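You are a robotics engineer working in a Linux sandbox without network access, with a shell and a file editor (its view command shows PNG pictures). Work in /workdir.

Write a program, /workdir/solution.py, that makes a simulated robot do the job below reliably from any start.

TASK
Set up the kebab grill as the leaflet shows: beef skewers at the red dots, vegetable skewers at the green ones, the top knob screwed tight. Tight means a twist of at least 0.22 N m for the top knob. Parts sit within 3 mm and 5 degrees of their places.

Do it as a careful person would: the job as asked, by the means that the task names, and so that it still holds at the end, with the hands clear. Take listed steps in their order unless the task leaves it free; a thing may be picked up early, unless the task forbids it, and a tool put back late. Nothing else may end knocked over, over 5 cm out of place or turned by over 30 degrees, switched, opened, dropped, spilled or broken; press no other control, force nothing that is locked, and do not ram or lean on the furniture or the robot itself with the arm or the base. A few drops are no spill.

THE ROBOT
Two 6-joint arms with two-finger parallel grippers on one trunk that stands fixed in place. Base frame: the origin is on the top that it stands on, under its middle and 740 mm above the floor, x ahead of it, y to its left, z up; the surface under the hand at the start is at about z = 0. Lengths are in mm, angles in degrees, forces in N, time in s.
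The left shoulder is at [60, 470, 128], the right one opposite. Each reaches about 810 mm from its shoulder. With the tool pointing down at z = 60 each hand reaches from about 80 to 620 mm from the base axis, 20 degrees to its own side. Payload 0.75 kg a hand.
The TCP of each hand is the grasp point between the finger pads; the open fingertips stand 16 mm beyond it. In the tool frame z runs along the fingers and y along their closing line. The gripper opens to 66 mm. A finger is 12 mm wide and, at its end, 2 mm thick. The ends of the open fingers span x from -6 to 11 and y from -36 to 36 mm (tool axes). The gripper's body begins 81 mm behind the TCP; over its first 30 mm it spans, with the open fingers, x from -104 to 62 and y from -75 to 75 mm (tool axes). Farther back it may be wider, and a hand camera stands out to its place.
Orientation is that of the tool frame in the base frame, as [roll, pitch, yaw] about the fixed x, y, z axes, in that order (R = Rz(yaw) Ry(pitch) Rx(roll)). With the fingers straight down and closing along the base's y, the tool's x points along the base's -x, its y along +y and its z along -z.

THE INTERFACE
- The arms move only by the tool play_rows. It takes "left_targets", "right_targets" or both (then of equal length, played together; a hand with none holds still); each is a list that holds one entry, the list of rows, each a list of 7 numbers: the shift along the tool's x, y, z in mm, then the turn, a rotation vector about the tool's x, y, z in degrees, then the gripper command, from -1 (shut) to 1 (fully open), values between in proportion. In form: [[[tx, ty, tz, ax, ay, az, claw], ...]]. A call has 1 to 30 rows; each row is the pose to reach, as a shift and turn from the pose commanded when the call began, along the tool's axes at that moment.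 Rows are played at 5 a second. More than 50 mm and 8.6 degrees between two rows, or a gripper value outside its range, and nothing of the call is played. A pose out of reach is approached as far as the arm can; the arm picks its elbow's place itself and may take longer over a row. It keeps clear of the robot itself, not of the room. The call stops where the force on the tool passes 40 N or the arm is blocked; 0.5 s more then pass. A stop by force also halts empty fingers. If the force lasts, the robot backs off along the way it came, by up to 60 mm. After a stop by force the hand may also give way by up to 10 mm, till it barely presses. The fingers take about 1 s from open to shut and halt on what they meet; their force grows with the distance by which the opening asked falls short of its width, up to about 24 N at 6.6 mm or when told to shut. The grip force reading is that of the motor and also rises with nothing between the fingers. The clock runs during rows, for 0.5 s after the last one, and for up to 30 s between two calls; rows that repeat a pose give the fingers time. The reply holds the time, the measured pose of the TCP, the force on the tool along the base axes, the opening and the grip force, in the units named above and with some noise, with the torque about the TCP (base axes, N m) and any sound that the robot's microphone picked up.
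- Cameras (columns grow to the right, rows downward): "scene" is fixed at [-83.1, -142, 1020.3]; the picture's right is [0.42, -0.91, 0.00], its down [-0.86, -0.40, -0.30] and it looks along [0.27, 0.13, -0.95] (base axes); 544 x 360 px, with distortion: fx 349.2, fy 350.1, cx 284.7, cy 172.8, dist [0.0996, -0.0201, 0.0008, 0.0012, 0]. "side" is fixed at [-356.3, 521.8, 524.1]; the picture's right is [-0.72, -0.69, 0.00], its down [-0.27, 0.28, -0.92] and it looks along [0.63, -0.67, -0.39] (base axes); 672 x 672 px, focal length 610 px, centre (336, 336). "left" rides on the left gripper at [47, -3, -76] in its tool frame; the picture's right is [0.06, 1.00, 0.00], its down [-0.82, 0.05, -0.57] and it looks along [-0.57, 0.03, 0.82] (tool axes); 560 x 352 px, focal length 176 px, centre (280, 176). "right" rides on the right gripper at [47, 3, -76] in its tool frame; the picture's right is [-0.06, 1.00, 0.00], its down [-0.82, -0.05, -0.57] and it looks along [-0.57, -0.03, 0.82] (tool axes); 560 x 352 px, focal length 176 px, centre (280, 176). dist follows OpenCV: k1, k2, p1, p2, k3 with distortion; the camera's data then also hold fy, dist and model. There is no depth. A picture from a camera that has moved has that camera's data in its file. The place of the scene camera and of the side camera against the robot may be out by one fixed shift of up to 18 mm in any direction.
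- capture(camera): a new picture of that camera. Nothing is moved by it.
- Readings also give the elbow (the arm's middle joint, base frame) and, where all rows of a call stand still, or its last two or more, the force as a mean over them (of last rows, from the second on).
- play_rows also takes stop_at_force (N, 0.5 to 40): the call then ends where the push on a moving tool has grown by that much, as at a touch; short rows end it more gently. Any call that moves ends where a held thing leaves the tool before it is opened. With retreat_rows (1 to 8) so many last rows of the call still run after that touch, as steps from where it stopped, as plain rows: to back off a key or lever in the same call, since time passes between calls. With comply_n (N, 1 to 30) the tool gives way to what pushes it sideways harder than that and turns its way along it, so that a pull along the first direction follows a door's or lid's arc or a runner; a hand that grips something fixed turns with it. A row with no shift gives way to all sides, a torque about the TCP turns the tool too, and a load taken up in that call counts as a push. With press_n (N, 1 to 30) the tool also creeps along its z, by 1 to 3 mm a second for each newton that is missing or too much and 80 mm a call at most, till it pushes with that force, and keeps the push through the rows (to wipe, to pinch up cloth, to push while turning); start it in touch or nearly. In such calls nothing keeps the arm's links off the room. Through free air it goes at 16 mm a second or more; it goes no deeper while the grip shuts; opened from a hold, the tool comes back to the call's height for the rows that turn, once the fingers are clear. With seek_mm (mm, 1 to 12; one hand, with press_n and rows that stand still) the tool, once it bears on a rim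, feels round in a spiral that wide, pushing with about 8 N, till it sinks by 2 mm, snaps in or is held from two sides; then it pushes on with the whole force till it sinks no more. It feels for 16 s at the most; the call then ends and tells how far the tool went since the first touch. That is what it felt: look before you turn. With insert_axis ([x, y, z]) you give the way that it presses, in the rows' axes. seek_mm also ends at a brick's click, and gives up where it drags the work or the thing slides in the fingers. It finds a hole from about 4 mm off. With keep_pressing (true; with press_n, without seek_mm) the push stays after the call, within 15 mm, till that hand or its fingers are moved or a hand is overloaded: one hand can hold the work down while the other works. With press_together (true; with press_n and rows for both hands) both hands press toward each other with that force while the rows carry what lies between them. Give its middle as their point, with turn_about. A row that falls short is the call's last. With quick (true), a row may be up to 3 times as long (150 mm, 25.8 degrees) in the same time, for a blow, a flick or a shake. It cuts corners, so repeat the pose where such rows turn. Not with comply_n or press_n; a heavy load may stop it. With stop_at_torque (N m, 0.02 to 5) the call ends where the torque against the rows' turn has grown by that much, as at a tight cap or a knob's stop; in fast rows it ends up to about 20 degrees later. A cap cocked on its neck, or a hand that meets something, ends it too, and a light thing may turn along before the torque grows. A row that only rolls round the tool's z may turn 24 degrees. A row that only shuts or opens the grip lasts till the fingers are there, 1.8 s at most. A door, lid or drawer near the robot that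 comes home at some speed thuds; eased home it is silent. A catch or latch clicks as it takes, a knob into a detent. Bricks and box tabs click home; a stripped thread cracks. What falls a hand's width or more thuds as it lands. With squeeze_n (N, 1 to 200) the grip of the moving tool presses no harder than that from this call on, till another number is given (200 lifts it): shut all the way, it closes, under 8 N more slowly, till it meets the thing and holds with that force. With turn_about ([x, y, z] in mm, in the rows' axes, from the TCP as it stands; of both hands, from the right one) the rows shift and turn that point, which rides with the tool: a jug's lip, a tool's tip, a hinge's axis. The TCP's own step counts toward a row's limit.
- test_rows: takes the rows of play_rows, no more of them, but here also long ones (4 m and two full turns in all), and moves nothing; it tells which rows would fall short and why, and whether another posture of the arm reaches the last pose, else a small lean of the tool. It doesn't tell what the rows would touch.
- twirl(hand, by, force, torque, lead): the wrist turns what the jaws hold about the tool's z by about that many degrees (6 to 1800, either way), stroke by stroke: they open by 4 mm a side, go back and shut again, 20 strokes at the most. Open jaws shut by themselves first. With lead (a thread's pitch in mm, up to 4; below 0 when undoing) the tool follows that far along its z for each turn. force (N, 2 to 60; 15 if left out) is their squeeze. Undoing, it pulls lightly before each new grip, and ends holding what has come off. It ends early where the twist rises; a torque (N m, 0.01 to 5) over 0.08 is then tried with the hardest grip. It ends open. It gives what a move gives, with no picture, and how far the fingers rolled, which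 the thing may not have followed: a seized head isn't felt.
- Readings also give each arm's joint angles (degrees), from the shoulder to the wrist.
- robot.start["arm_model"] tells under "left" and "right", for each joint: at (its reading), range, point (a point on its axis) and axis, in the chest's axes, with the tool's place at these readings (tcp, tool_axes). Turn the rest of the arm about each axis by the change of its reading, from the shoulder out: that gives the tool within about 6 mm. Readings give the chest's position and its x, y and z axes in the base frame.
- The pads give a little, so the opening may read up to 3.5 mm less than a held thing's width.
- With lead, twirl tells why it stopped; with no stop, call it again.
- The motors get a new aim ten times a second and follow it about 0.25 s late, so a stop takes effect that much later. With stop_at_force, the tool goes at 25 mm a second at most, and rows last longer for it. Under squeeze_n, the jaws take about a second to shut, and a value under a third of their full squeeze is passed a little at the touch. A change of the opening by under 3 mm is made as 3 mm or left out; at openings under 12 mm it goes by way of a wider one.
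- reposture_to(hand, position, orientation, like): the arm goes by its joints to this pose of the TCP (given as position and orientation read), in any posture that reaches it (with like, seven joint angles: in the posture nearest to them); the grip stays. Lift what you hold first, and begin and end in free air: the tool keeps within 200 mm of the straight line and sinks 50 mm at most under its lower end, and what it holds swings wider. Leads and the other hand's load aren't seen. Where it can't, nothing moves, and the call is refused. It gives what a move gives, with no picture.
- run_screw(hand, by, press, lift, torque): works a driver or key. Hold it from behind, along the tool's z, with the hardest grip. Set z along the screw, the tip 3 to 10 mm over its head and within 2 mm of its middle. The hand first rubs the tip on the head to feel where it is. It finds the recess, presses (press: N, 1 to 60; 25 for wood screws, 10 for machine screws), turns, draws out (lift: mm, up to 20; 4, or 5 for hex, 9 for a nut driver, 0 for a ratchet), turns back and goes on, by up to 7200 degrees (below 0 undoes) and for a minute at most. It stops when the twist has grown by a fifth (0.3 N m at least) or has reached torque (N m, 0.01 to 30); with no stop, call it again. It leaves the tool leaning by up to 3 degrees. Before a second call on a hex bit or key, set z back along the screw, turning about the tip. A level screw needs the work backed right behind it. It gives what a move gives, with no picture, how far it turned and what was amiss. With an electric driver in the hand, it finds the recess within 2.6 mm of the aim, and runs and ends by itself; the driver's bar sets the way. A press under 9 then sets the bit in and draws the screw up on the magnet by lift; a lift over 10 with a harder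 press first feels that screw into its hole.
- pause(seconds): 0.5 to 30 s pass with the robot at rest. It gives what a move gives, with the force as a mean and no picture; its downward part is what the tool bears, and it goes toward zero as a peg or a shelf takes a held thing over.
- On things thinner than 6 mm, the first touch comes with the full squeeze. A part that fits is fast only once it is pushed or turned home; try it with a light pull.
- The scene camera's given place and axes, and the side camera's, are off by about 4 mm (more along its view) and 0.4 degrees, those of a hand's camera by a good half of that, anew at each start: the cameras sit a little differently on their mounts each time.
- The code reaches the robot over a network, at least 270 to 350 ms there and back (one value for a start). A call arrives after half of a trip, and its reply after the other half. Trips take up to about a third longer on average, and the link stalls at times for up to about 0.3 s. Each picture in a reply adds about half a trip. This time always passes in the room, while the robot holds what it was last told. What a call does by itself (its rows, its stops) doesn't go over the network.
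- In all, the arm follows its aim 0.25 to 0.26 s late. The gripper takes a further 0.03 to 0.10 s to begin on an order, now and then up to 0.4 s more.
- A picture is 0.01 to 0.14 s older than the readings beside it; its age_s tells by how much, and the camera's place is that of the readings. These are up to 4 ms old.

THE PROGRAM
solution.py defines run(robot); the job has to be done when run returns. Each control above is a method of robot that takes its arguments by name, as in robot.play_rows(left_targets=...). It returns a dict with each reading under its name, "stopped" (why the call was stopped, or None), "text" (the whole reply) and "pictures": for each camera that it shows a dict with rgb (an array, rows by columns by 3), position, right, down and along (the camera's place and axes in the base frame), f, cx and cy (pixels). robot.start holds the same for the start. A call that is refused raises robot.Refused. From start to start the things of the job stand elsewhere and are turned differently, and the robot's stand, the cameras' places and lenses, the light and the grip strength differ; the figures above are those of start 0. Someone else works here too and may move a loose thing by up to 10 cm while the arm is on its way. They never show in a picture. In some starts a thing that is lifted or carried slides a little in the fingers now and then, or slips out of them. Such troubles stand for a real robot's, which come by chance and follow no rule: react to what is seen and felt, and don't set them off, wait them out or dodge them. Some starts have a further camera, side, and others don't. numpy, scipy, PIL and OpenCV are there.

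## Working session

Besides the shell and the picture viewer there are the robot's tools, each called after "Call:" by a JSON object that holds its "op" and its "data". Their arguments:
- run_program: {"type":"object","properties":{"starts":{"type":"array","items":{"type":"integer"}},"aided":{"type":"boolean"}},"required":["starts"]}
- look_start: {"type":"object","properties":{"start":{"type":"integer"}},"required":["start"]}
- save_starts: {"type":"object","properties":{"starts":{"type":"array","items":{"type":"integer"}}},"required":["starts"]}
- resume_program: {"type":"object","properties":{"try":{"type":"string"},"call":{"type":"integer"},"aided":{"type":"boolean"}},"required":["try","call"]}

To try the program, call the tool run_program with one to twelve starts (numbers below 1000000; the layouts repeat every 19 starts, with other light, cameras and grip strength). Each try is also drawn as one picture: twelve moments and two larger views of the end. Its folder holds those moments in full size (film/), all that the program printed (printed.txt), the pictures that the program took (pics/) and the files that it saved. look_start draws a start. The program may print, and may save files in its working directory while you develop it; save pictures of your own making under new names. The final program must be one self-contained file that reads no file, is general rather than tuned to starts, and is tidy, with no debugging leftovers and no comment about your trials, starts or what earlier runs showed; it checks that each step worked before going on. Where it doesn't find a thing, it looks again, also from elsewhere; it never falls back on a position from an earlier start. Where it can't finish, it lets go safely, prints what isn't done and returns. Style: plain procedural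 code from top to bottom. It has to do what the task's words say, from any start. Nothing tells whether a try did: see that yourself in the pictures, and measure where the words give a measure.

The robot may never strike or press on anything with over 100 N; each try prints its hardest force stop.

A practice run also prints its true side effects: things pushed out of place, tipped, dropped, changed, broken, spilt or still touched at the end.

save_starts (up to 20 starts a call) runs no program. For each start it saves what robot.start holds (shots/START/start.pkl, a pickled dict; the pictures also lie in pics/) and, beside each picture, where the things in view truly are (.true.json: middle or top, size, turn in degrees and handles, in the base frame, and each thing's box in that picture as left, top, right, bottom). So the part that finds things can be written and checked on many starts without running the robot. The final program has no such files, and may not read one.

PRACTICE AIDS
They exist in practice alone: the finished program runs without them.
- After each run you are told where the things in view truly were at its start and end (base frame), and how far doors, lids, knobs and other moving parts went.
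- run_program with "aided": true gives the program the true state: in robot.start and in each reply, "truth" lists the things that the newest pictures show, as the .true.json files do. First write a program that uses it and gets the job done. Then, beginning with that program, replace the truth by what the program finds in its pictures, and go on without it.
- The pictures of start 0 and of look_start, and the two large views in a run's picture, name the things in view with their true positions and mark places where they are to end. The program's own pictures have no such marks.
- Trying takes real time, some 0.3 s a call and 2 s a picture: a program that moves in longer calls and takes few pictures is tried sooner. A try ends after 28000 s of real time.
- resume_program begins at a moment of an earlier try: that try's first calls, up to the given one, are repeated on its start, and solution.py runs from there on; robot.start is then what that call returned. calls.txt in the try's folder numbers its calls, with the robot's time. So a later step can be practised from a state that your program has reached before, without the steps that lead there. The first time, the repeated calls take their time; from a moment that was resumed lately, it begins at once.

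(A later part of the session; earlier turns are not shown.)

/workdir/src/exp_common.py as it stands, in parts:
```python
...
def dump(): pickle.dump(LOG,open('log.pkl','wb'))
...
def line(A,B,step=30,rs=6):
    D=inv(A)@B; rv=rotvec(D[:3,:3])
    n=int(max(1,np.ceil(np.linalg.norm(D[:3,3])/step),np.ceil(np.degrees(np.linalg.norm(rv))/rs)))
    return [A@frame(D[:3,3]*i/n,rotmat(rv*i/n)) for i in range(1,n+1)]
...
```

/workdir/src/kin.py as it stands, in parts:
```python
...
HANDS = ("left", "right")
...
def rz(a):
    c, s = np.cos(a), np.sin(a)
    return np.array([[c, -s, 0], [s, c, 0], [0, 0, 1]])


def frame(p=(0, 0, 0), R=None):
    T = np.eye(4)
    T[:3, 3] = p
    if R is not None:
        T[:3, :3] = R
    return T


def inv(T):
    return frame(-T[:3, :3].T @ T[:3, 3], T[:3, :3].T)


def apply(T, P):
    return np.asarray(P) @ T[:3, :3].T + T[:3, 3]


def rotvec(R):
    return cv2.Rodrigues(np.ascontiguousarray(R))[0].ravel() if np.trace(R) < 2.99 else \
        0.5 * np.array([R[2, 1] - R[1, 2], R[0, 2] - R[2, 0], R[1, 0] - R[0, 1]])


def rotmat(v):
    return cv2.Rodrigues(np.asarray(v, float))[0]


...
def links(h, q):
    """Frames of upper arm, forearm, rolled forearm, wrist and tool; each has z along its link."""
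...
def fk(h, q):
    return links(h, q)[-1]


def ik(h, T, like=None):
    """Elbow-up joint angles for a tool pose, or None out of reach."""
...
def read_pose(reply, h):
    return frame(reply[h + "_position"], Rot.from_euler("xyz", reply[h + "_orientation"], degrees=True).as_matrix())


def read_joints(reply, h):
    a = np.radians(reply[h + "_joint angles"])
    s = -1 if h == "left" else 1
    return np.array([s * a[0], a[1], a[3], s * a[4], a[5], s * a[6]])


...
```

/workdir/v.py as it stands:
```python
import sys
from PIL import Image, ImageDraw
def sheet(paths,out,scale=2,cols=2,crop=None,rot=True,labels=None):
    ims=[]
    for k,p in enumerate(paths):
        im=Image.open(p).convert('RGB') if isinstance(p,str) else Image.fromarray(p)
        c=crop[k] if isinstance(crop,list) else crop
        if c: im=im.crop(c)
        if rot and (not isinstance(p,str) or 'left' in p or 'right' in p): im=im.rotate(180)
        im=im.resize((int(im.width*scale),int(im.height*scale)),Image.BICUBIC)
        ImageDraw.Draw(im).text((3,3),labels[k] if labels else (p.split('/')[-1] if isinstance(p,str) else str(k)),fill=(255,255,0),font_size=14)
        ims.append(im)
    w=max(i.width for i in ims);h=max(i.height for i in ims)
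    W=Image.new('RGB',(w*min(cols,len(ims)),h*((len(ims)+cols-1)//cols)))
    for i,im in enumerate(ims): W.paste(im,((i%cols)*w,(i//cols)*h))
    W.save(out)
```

View /workdir/view/a.png

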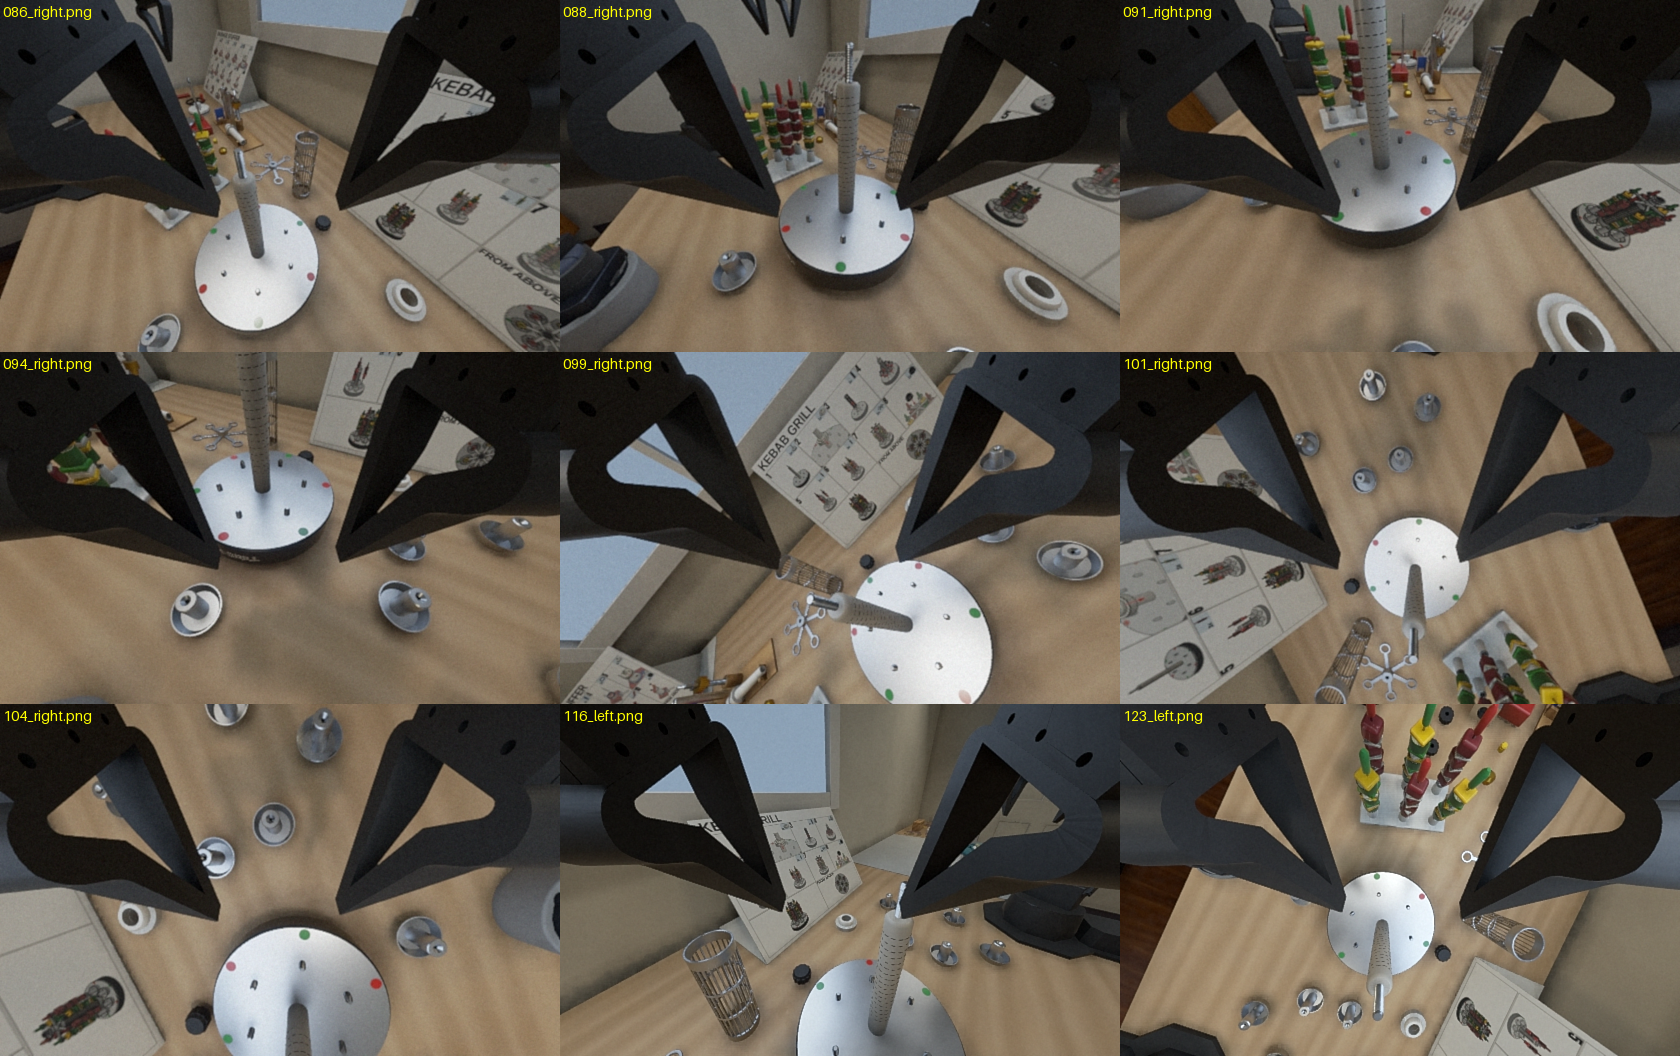

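```bash
cd /workdir; python3 -c "
from v import *
d='runs/003_start0/pics/'
sheet([d+'088_right.png',d+'104_right.png',d+'116_left.png'],'view/a.png',3.3,3,crop=[(195,50,355,320),(170,0,330,140),(150,0,330,190)])
"
```

```text
(no output)
```

View /workdir/view/a.png

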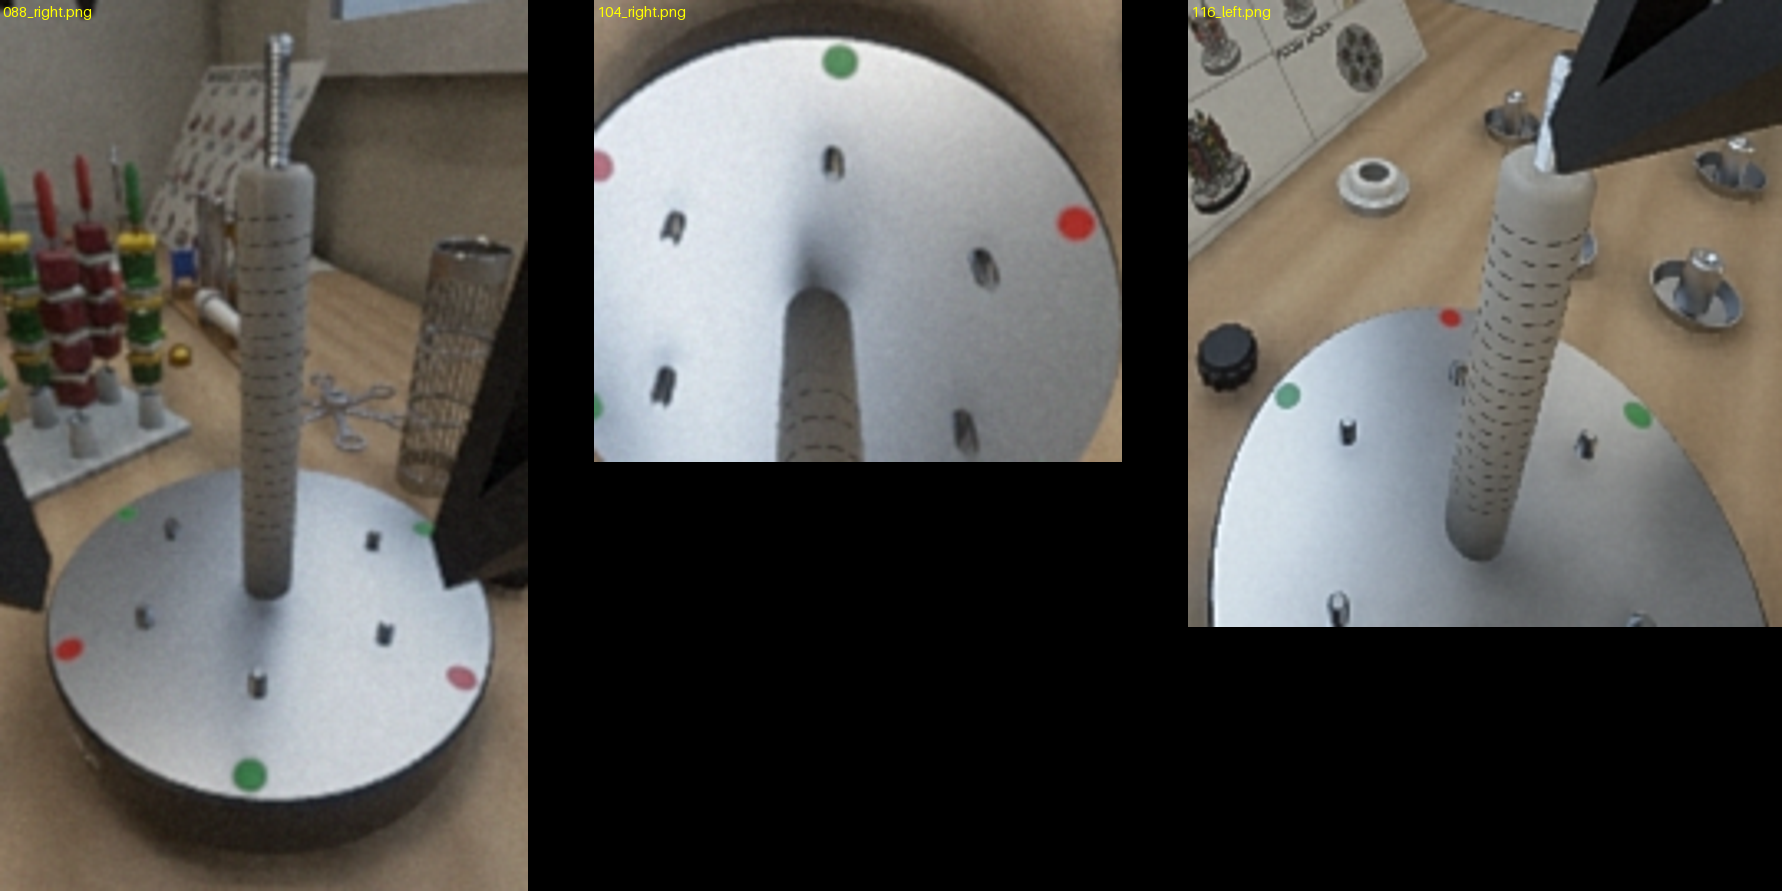

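```bash
cd /workdir; cat > src/vis0.py <<'EOF'
from kin import *
from scipy.optimize import least_squares
from scipy import ndimage as ndi
def make_view(pic):
    R=np.array([pic['right'],pic['down'],pic['along']],float).T
    u,_,vt=np.linalg.svd(R)
    return dict(rgb=pic['rgb'].astype(np.float32),T=frame(pic['position'],u@vt),f=np.array([pic['f'],pic.get('fy',pic['f'])]),c=np.array([pic['cx'],pic['cy']])-0.5,dist=pic.get('dist'))
def project(v,P,T=None):
    T=v['T'] if T is None else T
    C=(np.asarray(P,float)-T[:3,3])@T[:3,:3]
    n=C[...,:2]/np.maximum(C[...,2:],1e-3)
    if v['dist'] is not None:
        k1,k2,p1,p2,k3=v['dist']; x,y=n[...,0],n[...,1]; r=np.minimum(x*x+y*y,2.0); g=1+r*(k1+r*(k2+r*k3))
        n=np.stack([x*g+2*p1*x*y+p2*(r+2*x*x),y*g+p1*(r+2*y*y)+2*p2*x*y],-1)
    return n*v['f']+v['c']
def sample(img,uv):
    s=uv.shape[:-1]; m=uv.reshape(-1,2).astype(np.float32); n=len(m)
    m=np.concatenate([m,np.zeros((-n%1024,2),np.float32)]).reshape(-1,1024,2)
    out=cv2.remap(img,m,None,cv2.INTER_LINEAR,borderMode=cv2.BORDER_REPLICATE)
    return out.reshape((-1,)+img.shape[2:])[:n].reshape(s+img.shape[2:])
def circle(r,z,n=72,a0=0):
    a=a0+np.arange(n)*2*np.pi/n
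    return np.stack([r*np.cos(a),r*np.sin(a),np.full(n,float(z))],1)
def delta(x): return frame(x[:3],rotmat(x[3:6]))
def draw(v,curves,scale=3,T=None,crop=None,pts=()):
    im=cv2.resize(np.clip(v['rgb'],0,255).astype(np.uint8),None,fx=scale,fy=scale,interpolation=cv2.INTER_CUBIC)
    for c in curves:
        for p in (project(v,c,T)+0.5)*scale-0.5:
            if np.abs(p).max()<1e4: cv2.circle(im,(int(round(p[0])),int(round(p[1]))),1 if scale>2 else 0,(255,0,255),-1)
    for p in pts:
        p=(np.array(p)+0.5)*scale-0.5; cv2.drawMarker(im,(int(round(p[0])),int(round(p[1]))),(0,255,255),cv2.MARKER_CROSS,7)
    if crop is not None: im=im[max(0,int(crop[1]*scale)):int(crop[3]*scale),max(0,int(crop[0]*scale)):int(crop[2]*scale)]
    return im
def dots(v):
    I=cv2.GaussianBlur(v['rgb'],(0,0),0.6)+8
    L=np.log(I); g=L[...,0]-L[...,1]; 
    out=[]
    bg=cv2.medianBlur(np.clip(g*200+128,0,255).astype(np.uint8),21).astype(np.float32)
    c=(I[...,0]-I[...,1]); b=(I[...,1]-I[...,2])
    for kind,s in (('r',c-np.maximum(b,0)*1.6-4),('g',-c-np.maximum(-b,0)*1.0-4)):
        lab,n=ndi.label(s>8)
        for i,sl in enumerate(ndi.find_objects(lab)):
            m=lab[sl]==i+1
            if not 8<m.sum()<400: continue
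            w=s[sl]*m; w=np.clip(w-0.35*w.max(),0,0.35*w.max()); yy,xx=np.mgrid[sl]
            out.append((kind,np.array([(w*xx).sum(),(w*yy).sum()])/w.sum(),m.sum()))
    return out
EOF
cat > t1.py <<'EOF'
import sys; sys.path.insert(0,'src')
from vis0 import *
import pickle, itertools
from v import sheet
np.set_printoptions(precision=2,suppress=True,linewidth=200)
LOG=pickle.load(open('runs/003_start0/log.pkl','rb'))
views=[]
last=None
for n,k,o,c in LOG:
    if 'clock' in o: last=o
    if n=='capture' and k['camera'] in HANDS:
        v=make_view(o['pictures'][k['camera']]); v['h']=k['camera']; v['r']=last; views.append(v)
views=views[:16]
B=frame([310,-8,0],rz(np.radians(1)))
D=apply(B,circle(92,36,6)); kinds='grgrgr'
ims=[]
for v in views:
    ds=dots(v); uv=project(v,D)
    best=None
    for i in range(6):
        for k,p,a in ds:
            if k!=kinds[i] or np.linalg.norm(p-uv[i])>30: continue
            s=p-uv[i]; m=[]
            for j in range(6):
                c=[(np.linalg.norm(q-uv[j]-s),tuple(q)) for kk,q,_ in ds if kk==kinds[j]]
                if c and min(c)[0]<8: m.append((j,min(c)[1],min(c)[0]))
            sc=sum(10-x[2] for x in m)
            if best is None or sc>best[0]: best=(sc,m)
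    m=best[1] if best else []
    v['m']=m
    T0=v['T']
    f=lambda x: np.r_[(project(v,D[[j for j,_,_ in m]],T0@delta(x))-np.array([p for _,p,_ in m])).ravel()/0.2,x[:3]/15,x[3:]/0.1]
    if len(m)>=3:
        s=least_squares(f,np.zeros(6)); v['Tt']=T0@delta(s.x)
        print(v['h'],len(m),'res',np.abs(s.fun[:-6]).max().round(1)*0.2,(v['Tt'][:3,3]-T0[:3,3]),np.degrees(T0[:3,:3]@s.x[3:]))
    else: v['Tt']=T0
    c=project(v,[310,-8,90],v['Tt'])
    ims.append(draw(v,[apply(B,circle(100,36)),apply(B,circle(103,0)),apply(B,circle(12,36,16)),apply(B,circle(12,222,16)),apply(B,circle(4,254,8)),apply(B,circle(62,36,6)),apply(B,circle(62,48,6))],3,v['Tt'],(c[0]-88,c[1]-100,c[0]+88,c[1]+100),[p for _,p,_ in m]))
sheet([ims[i] for i in (0,1,2,5,7,14)],'view/a.png',1,3)
pickle.dump(views,open('views003.pkl','wb'))
EOF
python3 t1.py
```

```text
right 3 res 0.04000000000000001 [ -2.     9.65 -17.75] [ 1.59 -1.97 -0.66]
right 5 res 0.27999999999999997 [ -2.25   8.09 -15.79] [ 1.93 -2.06 -0.36]
right 5 res 0.2 [ -2.41   7.97 -12.76] [ 0.82 -1.84 -0.57]
right 6 res 0.6200000000000001 [ -2.19   5.65 -17.37] [ 2.08 -2.08 -0.07]
right 5 res 0.1 [ -3.07   8.64 -18.02] [ 2.04 -2.1  -0.64]
right 5 res 0.04000000000000001 [ -4.15   7.97 -15.82] [ 1.6  -2.22 -0.58]
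right 4 res 0.08000000000000002 [ -6.69   7.24 -13.83] [ 1.38 -2.01 -0.49]
right 4 res 0.06 [ -6.31   5.76 -11.12] [ 1.41 -2.11 -0.26]
right 4 res 0.06 [ -5.31   6.01 -14.28] [ 1.54 -2.05 -0.57]
right 4 res 0.020000000000000004 [ -2.26   8.94 -19.  ] [ 1.81 -2.45 -0.58]
left 5 res 0.22000000000000003 [ -0.41  -4.72 -18.69] [ 0.38 -1.08  0.71]
left 3 res 0.020000000000000004 [ -0.57  -5.2  -18.09] [ 0.44 -0.89  0.71]
left 6 res 0.12 [ -0.2   -5.14 -20.11] [ 0.32 -1.16  0.71]
left 5 res 3.0600000000000005 [  6.37  -7.46 -12.71] [0.78 0.9  0.6 ]
left 4 res 0.06 [ -1.38  -6.32 -16.86] [ 0.11 -0.72  0.45]
left 5 res 0.08000000000000002 [ -2.26  -6.04 -19.09] [ 0.34 -1.35  0.92]
```

View /workdir/view/a.png

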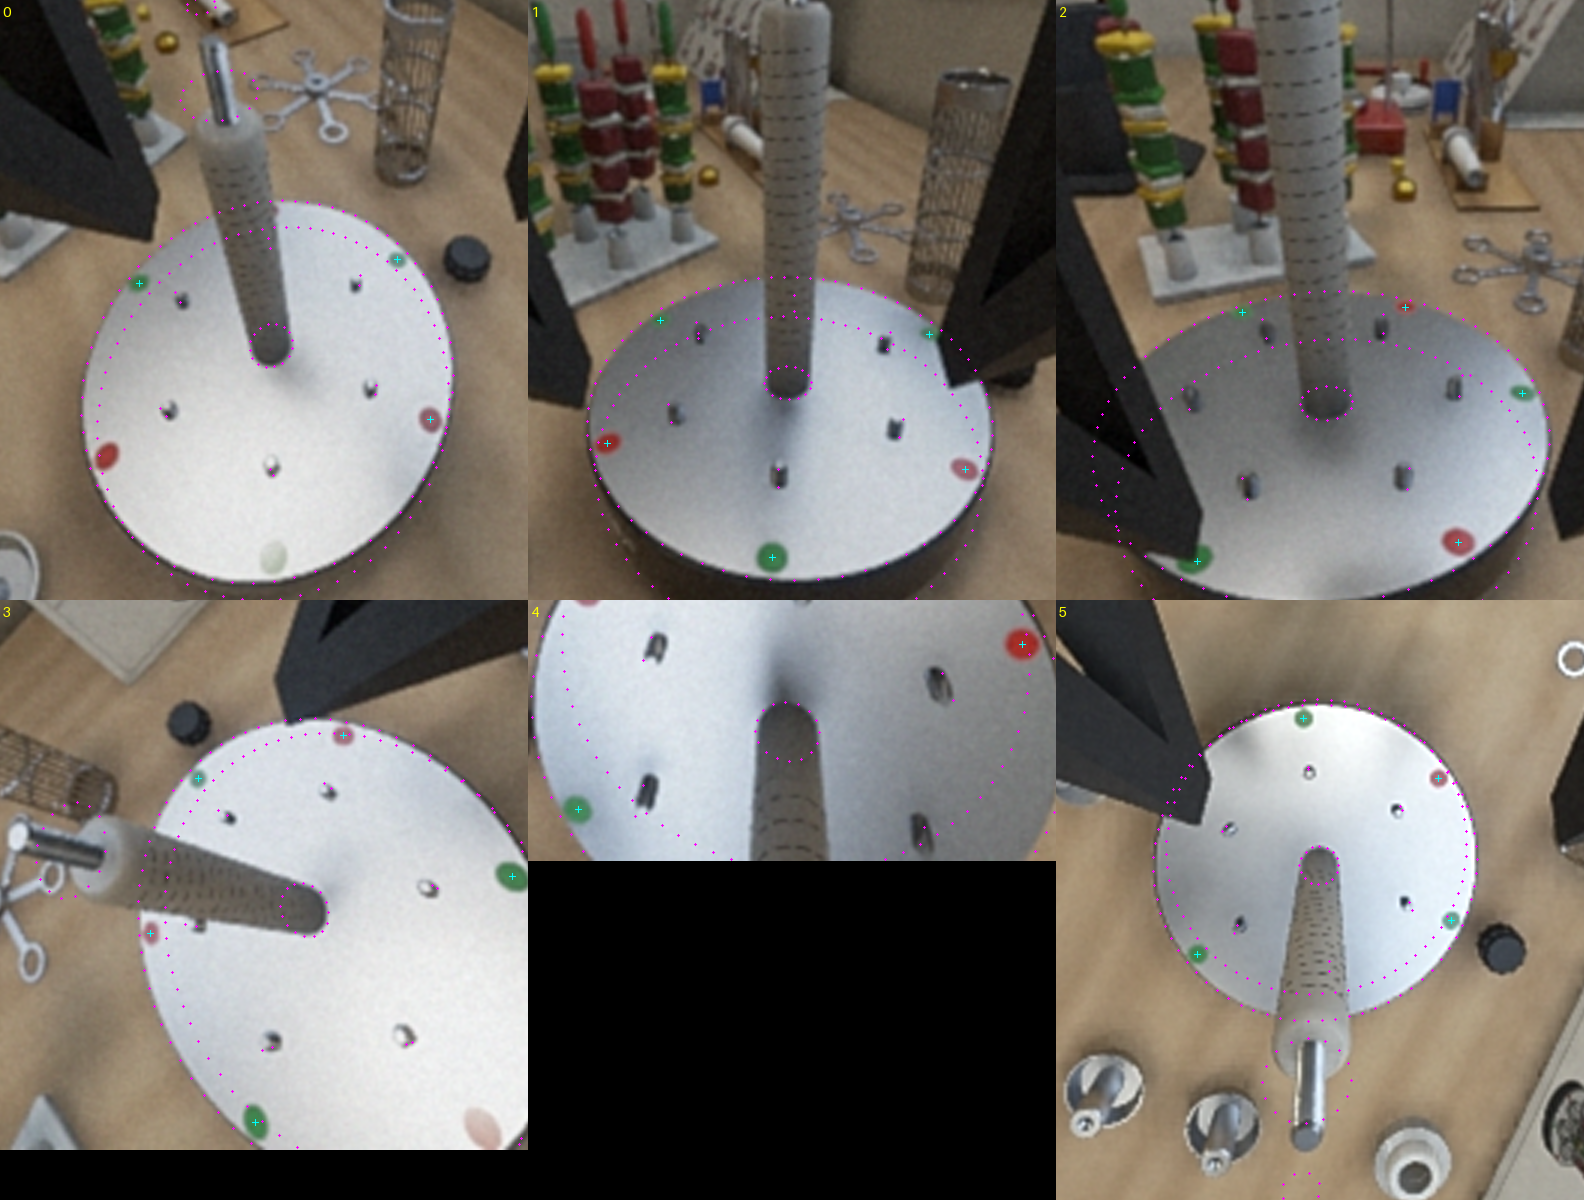

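```bash
cd /workdir; cat > t2.py <<'EOF'
import sys; sys.path.insert(0,'src')
from vis0 import *
import pickle
from v import sheet
np.set_printoptions(precision=2,suppress=True,linewidth=200)
views=pickle.load(open('views003.pkl','rb'))
objs={'c1':(143,-20,42),'c2':(245,-218,42),'c3':(331,-214,42),'col':(470,-193,20),'star':(478,203,16),'guard':(482,81,164),'stud':(310,-8,254)}
ims=[];labs=[]
for name,p in objs.items():
    n=0
    for i,v in enumerate(views):
        if i in(13,): continue
        T=v['Tt'].copy(); T[2,3]+=12
        c=project(v,p,T)
        if 15<c[0]<545 and 15<c[1]<337 and sample(v['rgb'],c[None])[0].mean()>45 and n<7:
            c=np.round(c).astype(int); n+=1
            im=draw(v,[],6,T,(c[0]-16,c[1]-16,c[0]+17,c[1]+17)); im=im.copy()
            cv2.drawMarker(im,(99,99),(255,0,255),cv2.MARKER_CROSS,9)
            ims.append(im); labs.append(f'{name} {i} {c}')
sheet(ims,'view/a.png',1,8,rot=False,labels=labs)
EOF
python3 t2.py
```

```text
(no output)
```

View /workdir/view/a.png

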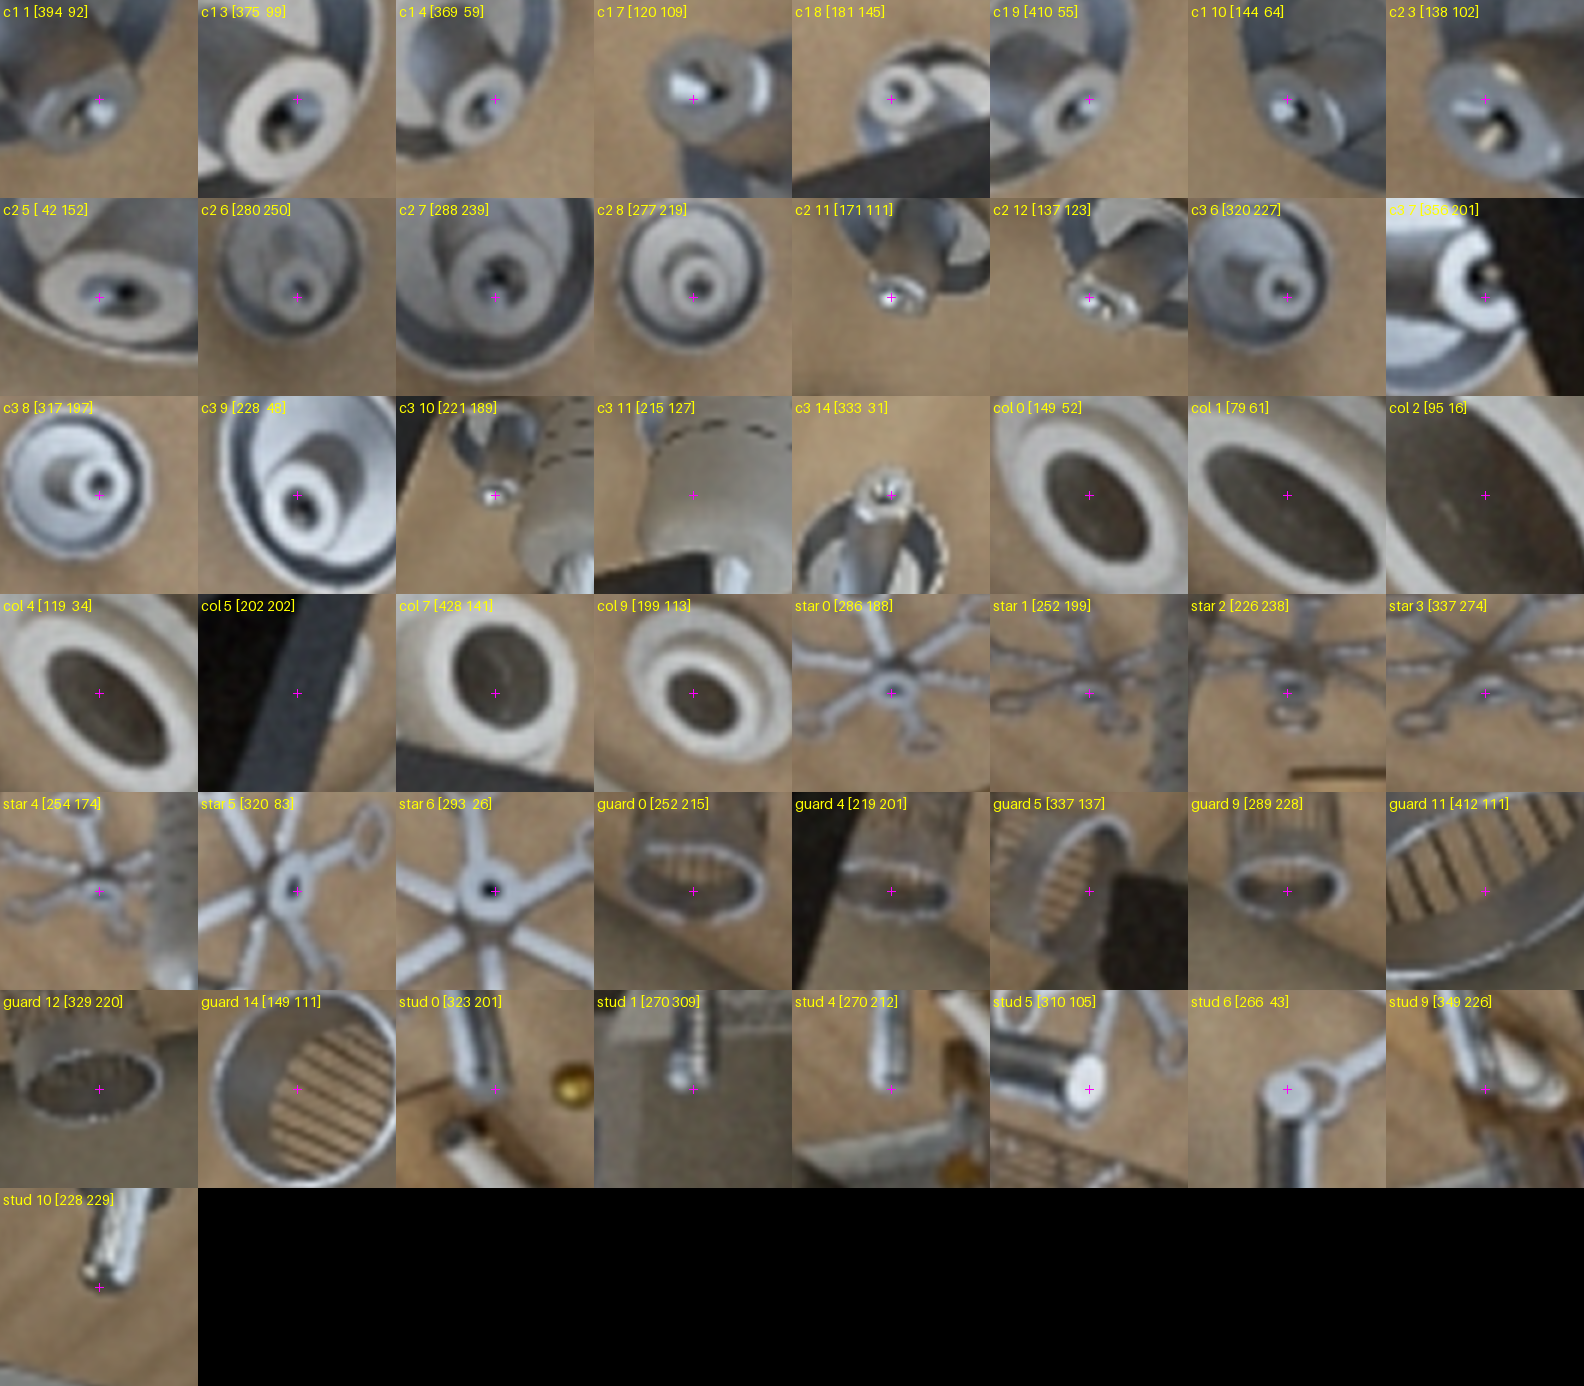

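```bash
cd /workdir; cat > t3.py <<'EOF'
import sys; sys.path.insert(0,'src')
from vis0 import *
import pickle
np.set_printoptions(precision=2,suppress=True,linewidth=200)
views=pickle.load(open('views003.pkl','rb'))
objs={'c1':(143,-20,42),'c2':(245,-218,42),'c3':(331,-214,42),'col':(470,-193,20),'star':(478,203,16),'guard':(482,81,164),'stud':(310,-8,254)}
obs='''c1 1 394 92 -12 14;c1 3 375 99 -6 21;c1 4 369 59 -11 9;c1 7 120 109 6 -11;c1 8 181 145 7 -5;c1 9 410 55 -13 11;c1 10 144 64 6 13;c2 3 138 102 5 26;c2 5 42 152 19 -1;c2 6 280 250 2 -5;c2 7 288 239 6 -16;c2 8 277 219 4 -9;c2 11 171 111 8 2;c2 12 137 123 15 9;c3 6 320 227 -1 -8;c3 8 317 197 1 -12;c3 9 228 48 4 13;c3 10 221 189 2 -2;c3 14 333 31 -6 -5;col 0 149 52 8 12;col 1 79 61 4 20;col 4 119 34 9 15;col 7 428 141 8 -15;col 9 199 113 9 10;star 0 286 188 3 -3;star 1 252 199 2 -2;star 5 320 83 -5 -2;star 6 293 26 -4 -1;guard 0 252 215 2 -5;guard 9 289 228 0 -5;guard 12 329 220 -8 -4;stud 5 310 105 -3 -8;stud 6 266 43 0 5;stud 10 228 229 6 -15'''
O=[(a[0],int(a[1]),np.array([int(a[2])+int(a[4])/6,int(a[3])+int(a[5])/6])) for a in (x.split() for x in obs.split(';'))]
names=list(objs)
def f(x):
    zp,rd,yaw=x[:3]; d=x[3:17].reshape(7,2); X=x[17:].reshape(-1,6)
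    P={n:np.array(objs[n])+np.r_[d[i],0] for i,n in enumerate(names)}
    D=apply(frame([*P['stud'][:2],0],rz(np.radians(yaw))),circle(rd,zp,6))
    out=[d.ravel()/0.3]
    Ts=[v['T']@delta(X[i]) for i,v in enumerate(views)]
    for i,v in enumerate(views):
        for j,p,_ in v['m']: out.append((project(v,D[j],Ts[i])-p)/0.15)
        out.append(X[i]/[30,30,30,.2,.2,.2])
    for n,i,p in O: out.append((project(views[i],P[n],Ts[i])-p)/0.35)
    return np.concatenate(out)
x0=np.r_[48,92,1,np.zeros(14+6*len(views))]
s=least_squares(f,x0,loss='soft_l1',x_scale='jac')
cov=np.linalg.inv(s.jac.T@s.jac); print(s.x[:3],np.sqrt(np.diag(cov))[:3],s.x[3:17]); print(s.fun[-2*len(O):]*0.35)
X=s.x[17:].reshape(-1,6); sd=np.sqrt(np.diag(cov))[17:].reshape(-1,6)
for i,v in enumerate(views):
    v['Tt']=v['T']@delta(X[i]); Tr=read_pose(v['r'],v['h']); Tt=v['Tt']@inv(v['T'])@Tr
    print(v['h'],np.degrees(ik(v['h'],Tr)).round(0),'dp',Tt[:3,3]-Tr[:3,3],'dr',np.degrees(rotvec(Tt[:3,:3]@Tr[:3,:3].T)),'dq',np.degrees(ik(v['h'],Tt)-ik(v['h'],Tr)),sd[i,:3].max().round(1))
pickle.dump(views,open('views003b.pkl','wb'))
EOF
python3 t3.py
```

```text
[45.56 93.63  0.81] [0.38 0.15 0.06] [-0.11  0.11 -0.01 -0.05  0.07 -0.02  0.59 -0.13  0.03 -0.04 -0.02 -0.09 -0.37  0.27]
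[ 0.2   0.03  0.02 -0.01  0.1  -0.02  0.53 -0.06 -0.05  0.12  0.27  0.01  0.42  0.22  0.18 -0.31  0.18  0.03  0.03 -0.31  0.28  0.19  0.13 -0.19 -0.08 -0.33 -0.42 -0.09 -0.06  0.15  0.08  0.29  0.21
  0.41 -0.23  0.36  0.11  0.12 -0.    0.15  0.17 -0.16  0.11 -0.02 -0.45  0.06 -0.02 -0.31 -0.13 -0.03  0.11  0.82  0.08 -0.14 -0.03  0.13  0.05  0.03  0.24  0.18  0.09  0.54  0.06  0.01  0.    0.01
 -0.01  0.72]
right [57. 13. 63.  1. 95. -2.] dp [-0.84  7.83 -1.48] dr [ 1.95 -2.11 -0.77] dq [ 1.08 -0.96  1.99 -1.04 -3.82  1.63] 1.5
right [ 59.  -5. 105.   4.  62. -12.] dp [-1.69  6.55 -0.28] dr [ 2.2  -1.96 -0.44] dq [ 1.26 -0.77  1.53 -1.12 -3.76  1.77] 0.8
right [ 48.  10.  95.   7.  70. -44.] dp [-0.32  5.89  0.62] dr [ 0.81 -1.85 -0.75] dq [ 1.06 -0.44  0.58 -1.05 -2.19  1.86] 0.8
right [71.  9. 95. -0. 78. 40.] dp [-2.87  7.61 -3.71] dr [ 2.08 -2.26 -0.39] dq [ 1.49 -0.4   1.26 -1.5  -3.53  2.29] 0.8
right [ 59.  -5.  87.   4.  81. -11.] dp [-2.32  7.27 -0.44] dr [ 2.16 -2.05 -0.79] dq [ 1.54 -0.96  1.75 -1.4  -3.79  2.06] 1.4
right [59. -1. 85.  1. 62. 88.] dp [-3.6   7.25  1.35] dr [ 1.83 -2.26 -0.72] dq [ 1.81 -0.71  1.61 -2.66 -3.61  2.83] 0.6
right [ 58. -11.  99.   2.  54. 167.] dp [-4.86  7.87  1.81] dr [ 1.4  -1.98 -0.69] dq [ 2.38 -0.33  0.92 -3.43 -2.8   3.83] 0.6
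right [ 56. -16. 133.   7.  25. 160.] dp [-4.86  5.27  1.79] dr [ 1.62 -2.07 -0.41] dq [ 2.42 -0.61  1.33 -5.58 -3.44  6.65] 0.7
right [ 55. -21. 109.   4.  55. 164.] dp [-3.61  5.81  1.71] dr [ 1.55 -1.97 -0.71] dq [ 2.33 -0.72  1.24 -3.06 -3.04  3.59] 2.0
right [54. -3. 81. -1. 93.  4.] dp [-0.93  6.68 -1.54] dr [ 2.04 -2.41 -0.73] dq [ 1.33 -1.2   2.05 -1.16 -3.87  1.95] 1.7
left [-57.  13.  66.  -0.  93.   3.] dp [ 0.55 -1.92 -2.86] dr [ 0.65 -1.09  0.58] dq [-0.72  0.28  0.17  1.45 -0.47 -1.02] 1.3
left [-56.   8.  75.  -2.  69.   4.] dp [ 2.78 -1.87 -4.06] dr [ 0.39 -0.47  0.23] dq [-0.14  0.59 -0.04  0.75 -0.49 -0.31] 2.8
left [-72.  14.  62.   8.  99. -50.] dp [-1.49 -1.76 -4.11] dr [ 0.26 -1.17  0.47] dq [-0.84 -0.01  0.94  1.3  -0.88 -1.15] 1.6
left [-59.   1.  84.  -1.  62. -88.] dp [-2.4  -3.73 -3.22] dr [ 0.48 -0.84  0.25] dq [-1.15  0.33  0.23  1.78 -0.57 -1.49] 3.2
left [ -60.   -8.   96.   -0.   54. -170.] dp [ 0.08 -5.71 -0.37] dr [ 0.51 -0.47  0.24] dq [-0.92  1.05 -1.13  1.53  0.31 -1.39] 2.4
left [-50.  -6.  79.  -2.  98.   9.] dp [-0.87 -0.2  -3.43] dr [ 0.29 -1.38  0.74] dq [-1.   -0.73  1.54  1.53 -1.48 -1.29] 2.4
```

```bash
cd /workdir; cat > t4.py <<'EOF'
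import sys; sys.path.insert(0,'src')
from vis0 import *
import pickle
from v import sheet
np.set_printoptions(precision=2,suppress=True,linewidth=200)
views=pickle.load(open('views003b.pkl','rb'))
cal={}
for h in HANDS:
    V=[v for v in views if v['h']==h and len(v['m'])>=3]
    def cam(x,v):
        Tr=read_pose(v['r'],h); X=inv(Tr)@v['T']
        return frame(x[12:15])@fk(h,ik(h,Tr,read_joints(v['r'],h))+x[:6])@X@delta(x[6:12])
    def f(x):
        out=[x[:6]/0.05,x[6:9]/2,x[9:12]/0.004,x[12:15]/5]
        for v in V:
            E=inv(cam(x,v))@v['Tt']; out+= [E[:3,3]/1.0,rotvec(E[:3,:3])/0.003]
        return np.concatenate(out)
    s=least_squares(f,np.zeros(15)); print(h,np.degrees(s.x[:6]),s.x[6:9],np.degrees(s.x[9:12]),s.x[12:]); print(s.fun[15:].reshape(-1,6).std(0)); cal[h]=s.x
LOG=pickle.load(open('runs/003_start0/log.pkl','rb'))
vs=[]
for n,k,o,c in LOG:
    if 'clock' in o: last=o
    if n=='capture' and k['camera'] in HANDS:
        v=make_view(o['pictures'][k['camera']]); v['h']=k['camera']; v['r']=last; vs.append(v)
def box(x0,x1,y0,y1,z0,z1,n=8):
    c=np.array([[x,y,z] for x in(x0,x1) for y in(y0,y1) for z in(z0,z1)],float)
    return np.concatenate([np.linspace(c[i],c[j],n) for i in range(8) for j in range(i) if bin(i^j).count('1')==1])
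ims=[]
for v in vs[-3:]:
    h='right'; T=cam(cal['right'],v)
    x=cal['left']; L=[frame(x[12:15])@l for l in links('left',ik('left',read_pose(v['r'],'left'))+x[:6])]
    G=L[4]
    # rectified view in the tool's mid plane
    d=inv(G)@T; 
    ax=0 if abs(d[1,3])>abs(d[0,3]) else 1
    a,z=np.meshgrid(np.arange(-120,120,.5),np.arange(-250,30,.5))
    Pp=np.zeros(a.shape+(3,)); Pp[...,ax]=a; Pp[...,2]=z
    im=np.clip(sample(v['rgb'],project(v,apply(G,Pp),T))*2.2,0,255).astype(np.uint8).copy()
    for i in range(-100,120,20): cv2.line(im,((i+120)*2,0),((i+120)*2,560),(255,255,0) if i==0 else (0,140,255),1)
    for i in range(-240,30,20): cv2.line(im,(0,(i+250)*2),(480,(i+250)*2),(255,255,0) if i%100==0 else (0,140,255),1)
    print(ax,d[:3,3]); ims.append(im)
sheet(ims,'view/a.png',1.15,3,rot=False)
EOF
python3 t4.py
```

```text
left [-0.35  0.25 -0.58  1.15  0.27 -0.61] [ 0.99 -2.45  0.09] [-0.14  0.07  0.03] [-1.35 -2.61 -3.02]
[1.33 1.01 0.76 1.3  0.98 0.69]
right [ 0.54 -0.47  0.92 -1.34 -2.99  1.18] [-1.05 -0.18 -0.6 ] [-0.23  0.24  0.19] [-5.71  2.88 -1.62]
[0.64 0.9  0.73 1.2  0.74 0.83]
0 [   4.89 -252.32  -81.83]
1 [-249.54   -8.43  -81.84]
0 [-50.64 244.06 -82.39]
```

View /workdir/view/a.png

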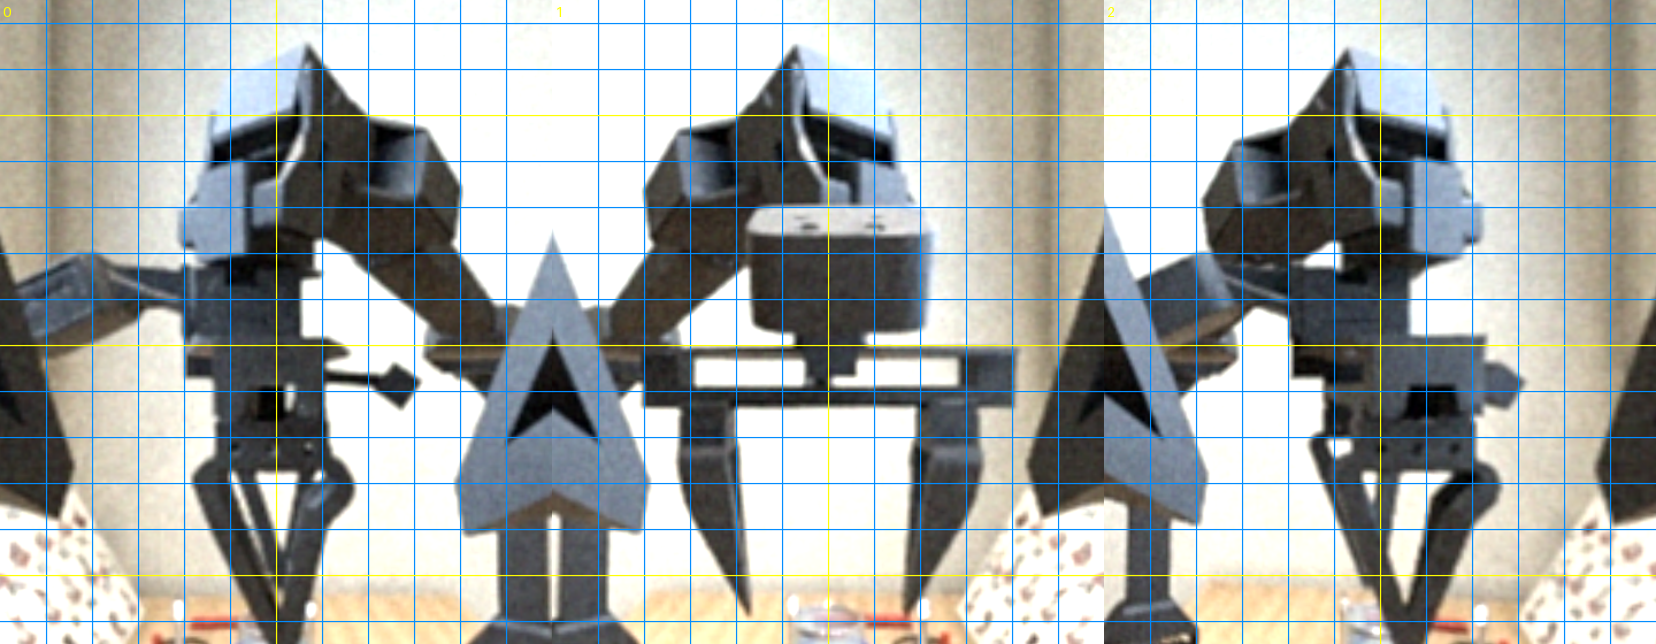

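```bash
cd /workdir; cat > t5.py <<'EOF'
import sys; sys.path.insert(0,'src')
from vis0 import *
import pickle
from v import sheet
ims=[]
for s in range(19):
    st=pickle.load(open(f'shots/{s}/start.pkl','rb'))
    v=make_view(st['pictures']['scene'])
    x,y=np.meshgrid(np.arange(800,-100,-3.),np.arange(650,-550,-3.),indexing='ij')
    im=np.clip(sample(v['rgb'],project(v,np.stack([x,y,0*x],-1)))*1.2,0,255).astype(np.uint8).copy()
    for a in range(0,800,200): cv2.line(im,(0,(800-a)//3),(400,(800-a)//3),(0,255,255),1)
    for a in range(-400,650,400): cv2.line(im,((650-a)//3,0),((650-a)//3,300),(0,255,255),1)
    ims.append(im)
    p=st['pictures']; print(s,p['scene']['position'],p['scene']['f'],p['side']['position'],p['left']['f'],p['right']['f'],p['left'].get('dist'))
sheet(ims,'view/a.png',1,4,rot=False)
EOF
python3 t5.py
```

```text
0 [ -83.1 -142.  1020.3] 349.2 [-356.3  521.8  524.1] 175.9 175.9 None
1 [ 140.7   66.6 1070.7] 396.2 [-475.9 -845.7  627.6] 175.9 175.9 None
2 [  75.   163.1 1371.3] 475.2 [ 158.  -881.9  425.5] 175.9 175.9 None
3 [ 273.7 -216.8 1080.3] 292.7 [-325.9  539.8  538.1] 175.9 175.9 None
4 [ 553.5 -201.2 1004.4] 342.9 [ 135.1 -839.5  354.9] 175.9 175.9 None
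5 [ 553.8 -107.4 1026.4] 327.6 [ 87.7 777.9 349.1] 175.9 175.9 None
6 [  -8.4  -57.8 1072.2] 325.8 [-365.8  569.3  432. ] 175.9 175.9 None
7 [ 144.2    6.3 1064.9] 277.2 [ -950.5 -1590.4  1018.9] 175.9 175.9 None
8 [   6.3  -83.1 1054.5] 306.8 [434.  841.6 451.2] 175.9 175.9 None
9 [ 350.4 -305.3 1055.9] 323.7 [ 129.6 -879.5  534.5] 175.9 175.9 None
10 [  72.8 -142.9 1040.6] 311.2 [ 153.6 -813.5  348.1] 175.9 175.9 None
11 [ 226.1  163.  1381.7] 488.5 [ -234.6 -1005.3   550.6] 175.9 175.9 None
12 [  77.8  -32.6 1087.6] 241.9 [-360.9  572.8  498.9] 175.9 175.9 None
13 [ -51.2 -125.8 1042.6] 368.5 [-370.9  595.   429.7] 175.9 175.9 None
14 [  38.1  -80.7 1048.6] 331.3 [  -17.9 -1233.4   406.8] 175.9 175.9 None
15 [  31.1   73.9 1045.6] 312.0 [293.6 828.8 490.8] 175.9 175.9 None
16 [   7.4   42.8 1045.7] 342.6 [ 618.  -872.3  335.4] 175.9 175.9 None
17 [ 8.000e-01 -7.050e+01  9.931e+02] 422.6 [244.2 749.6 464.1] 175.9 175.9 None
18 [  94.2  -62.5 1074.3] 401.2 [ -416.9 -1397.3   861.9] 175.9 175.9 None
```

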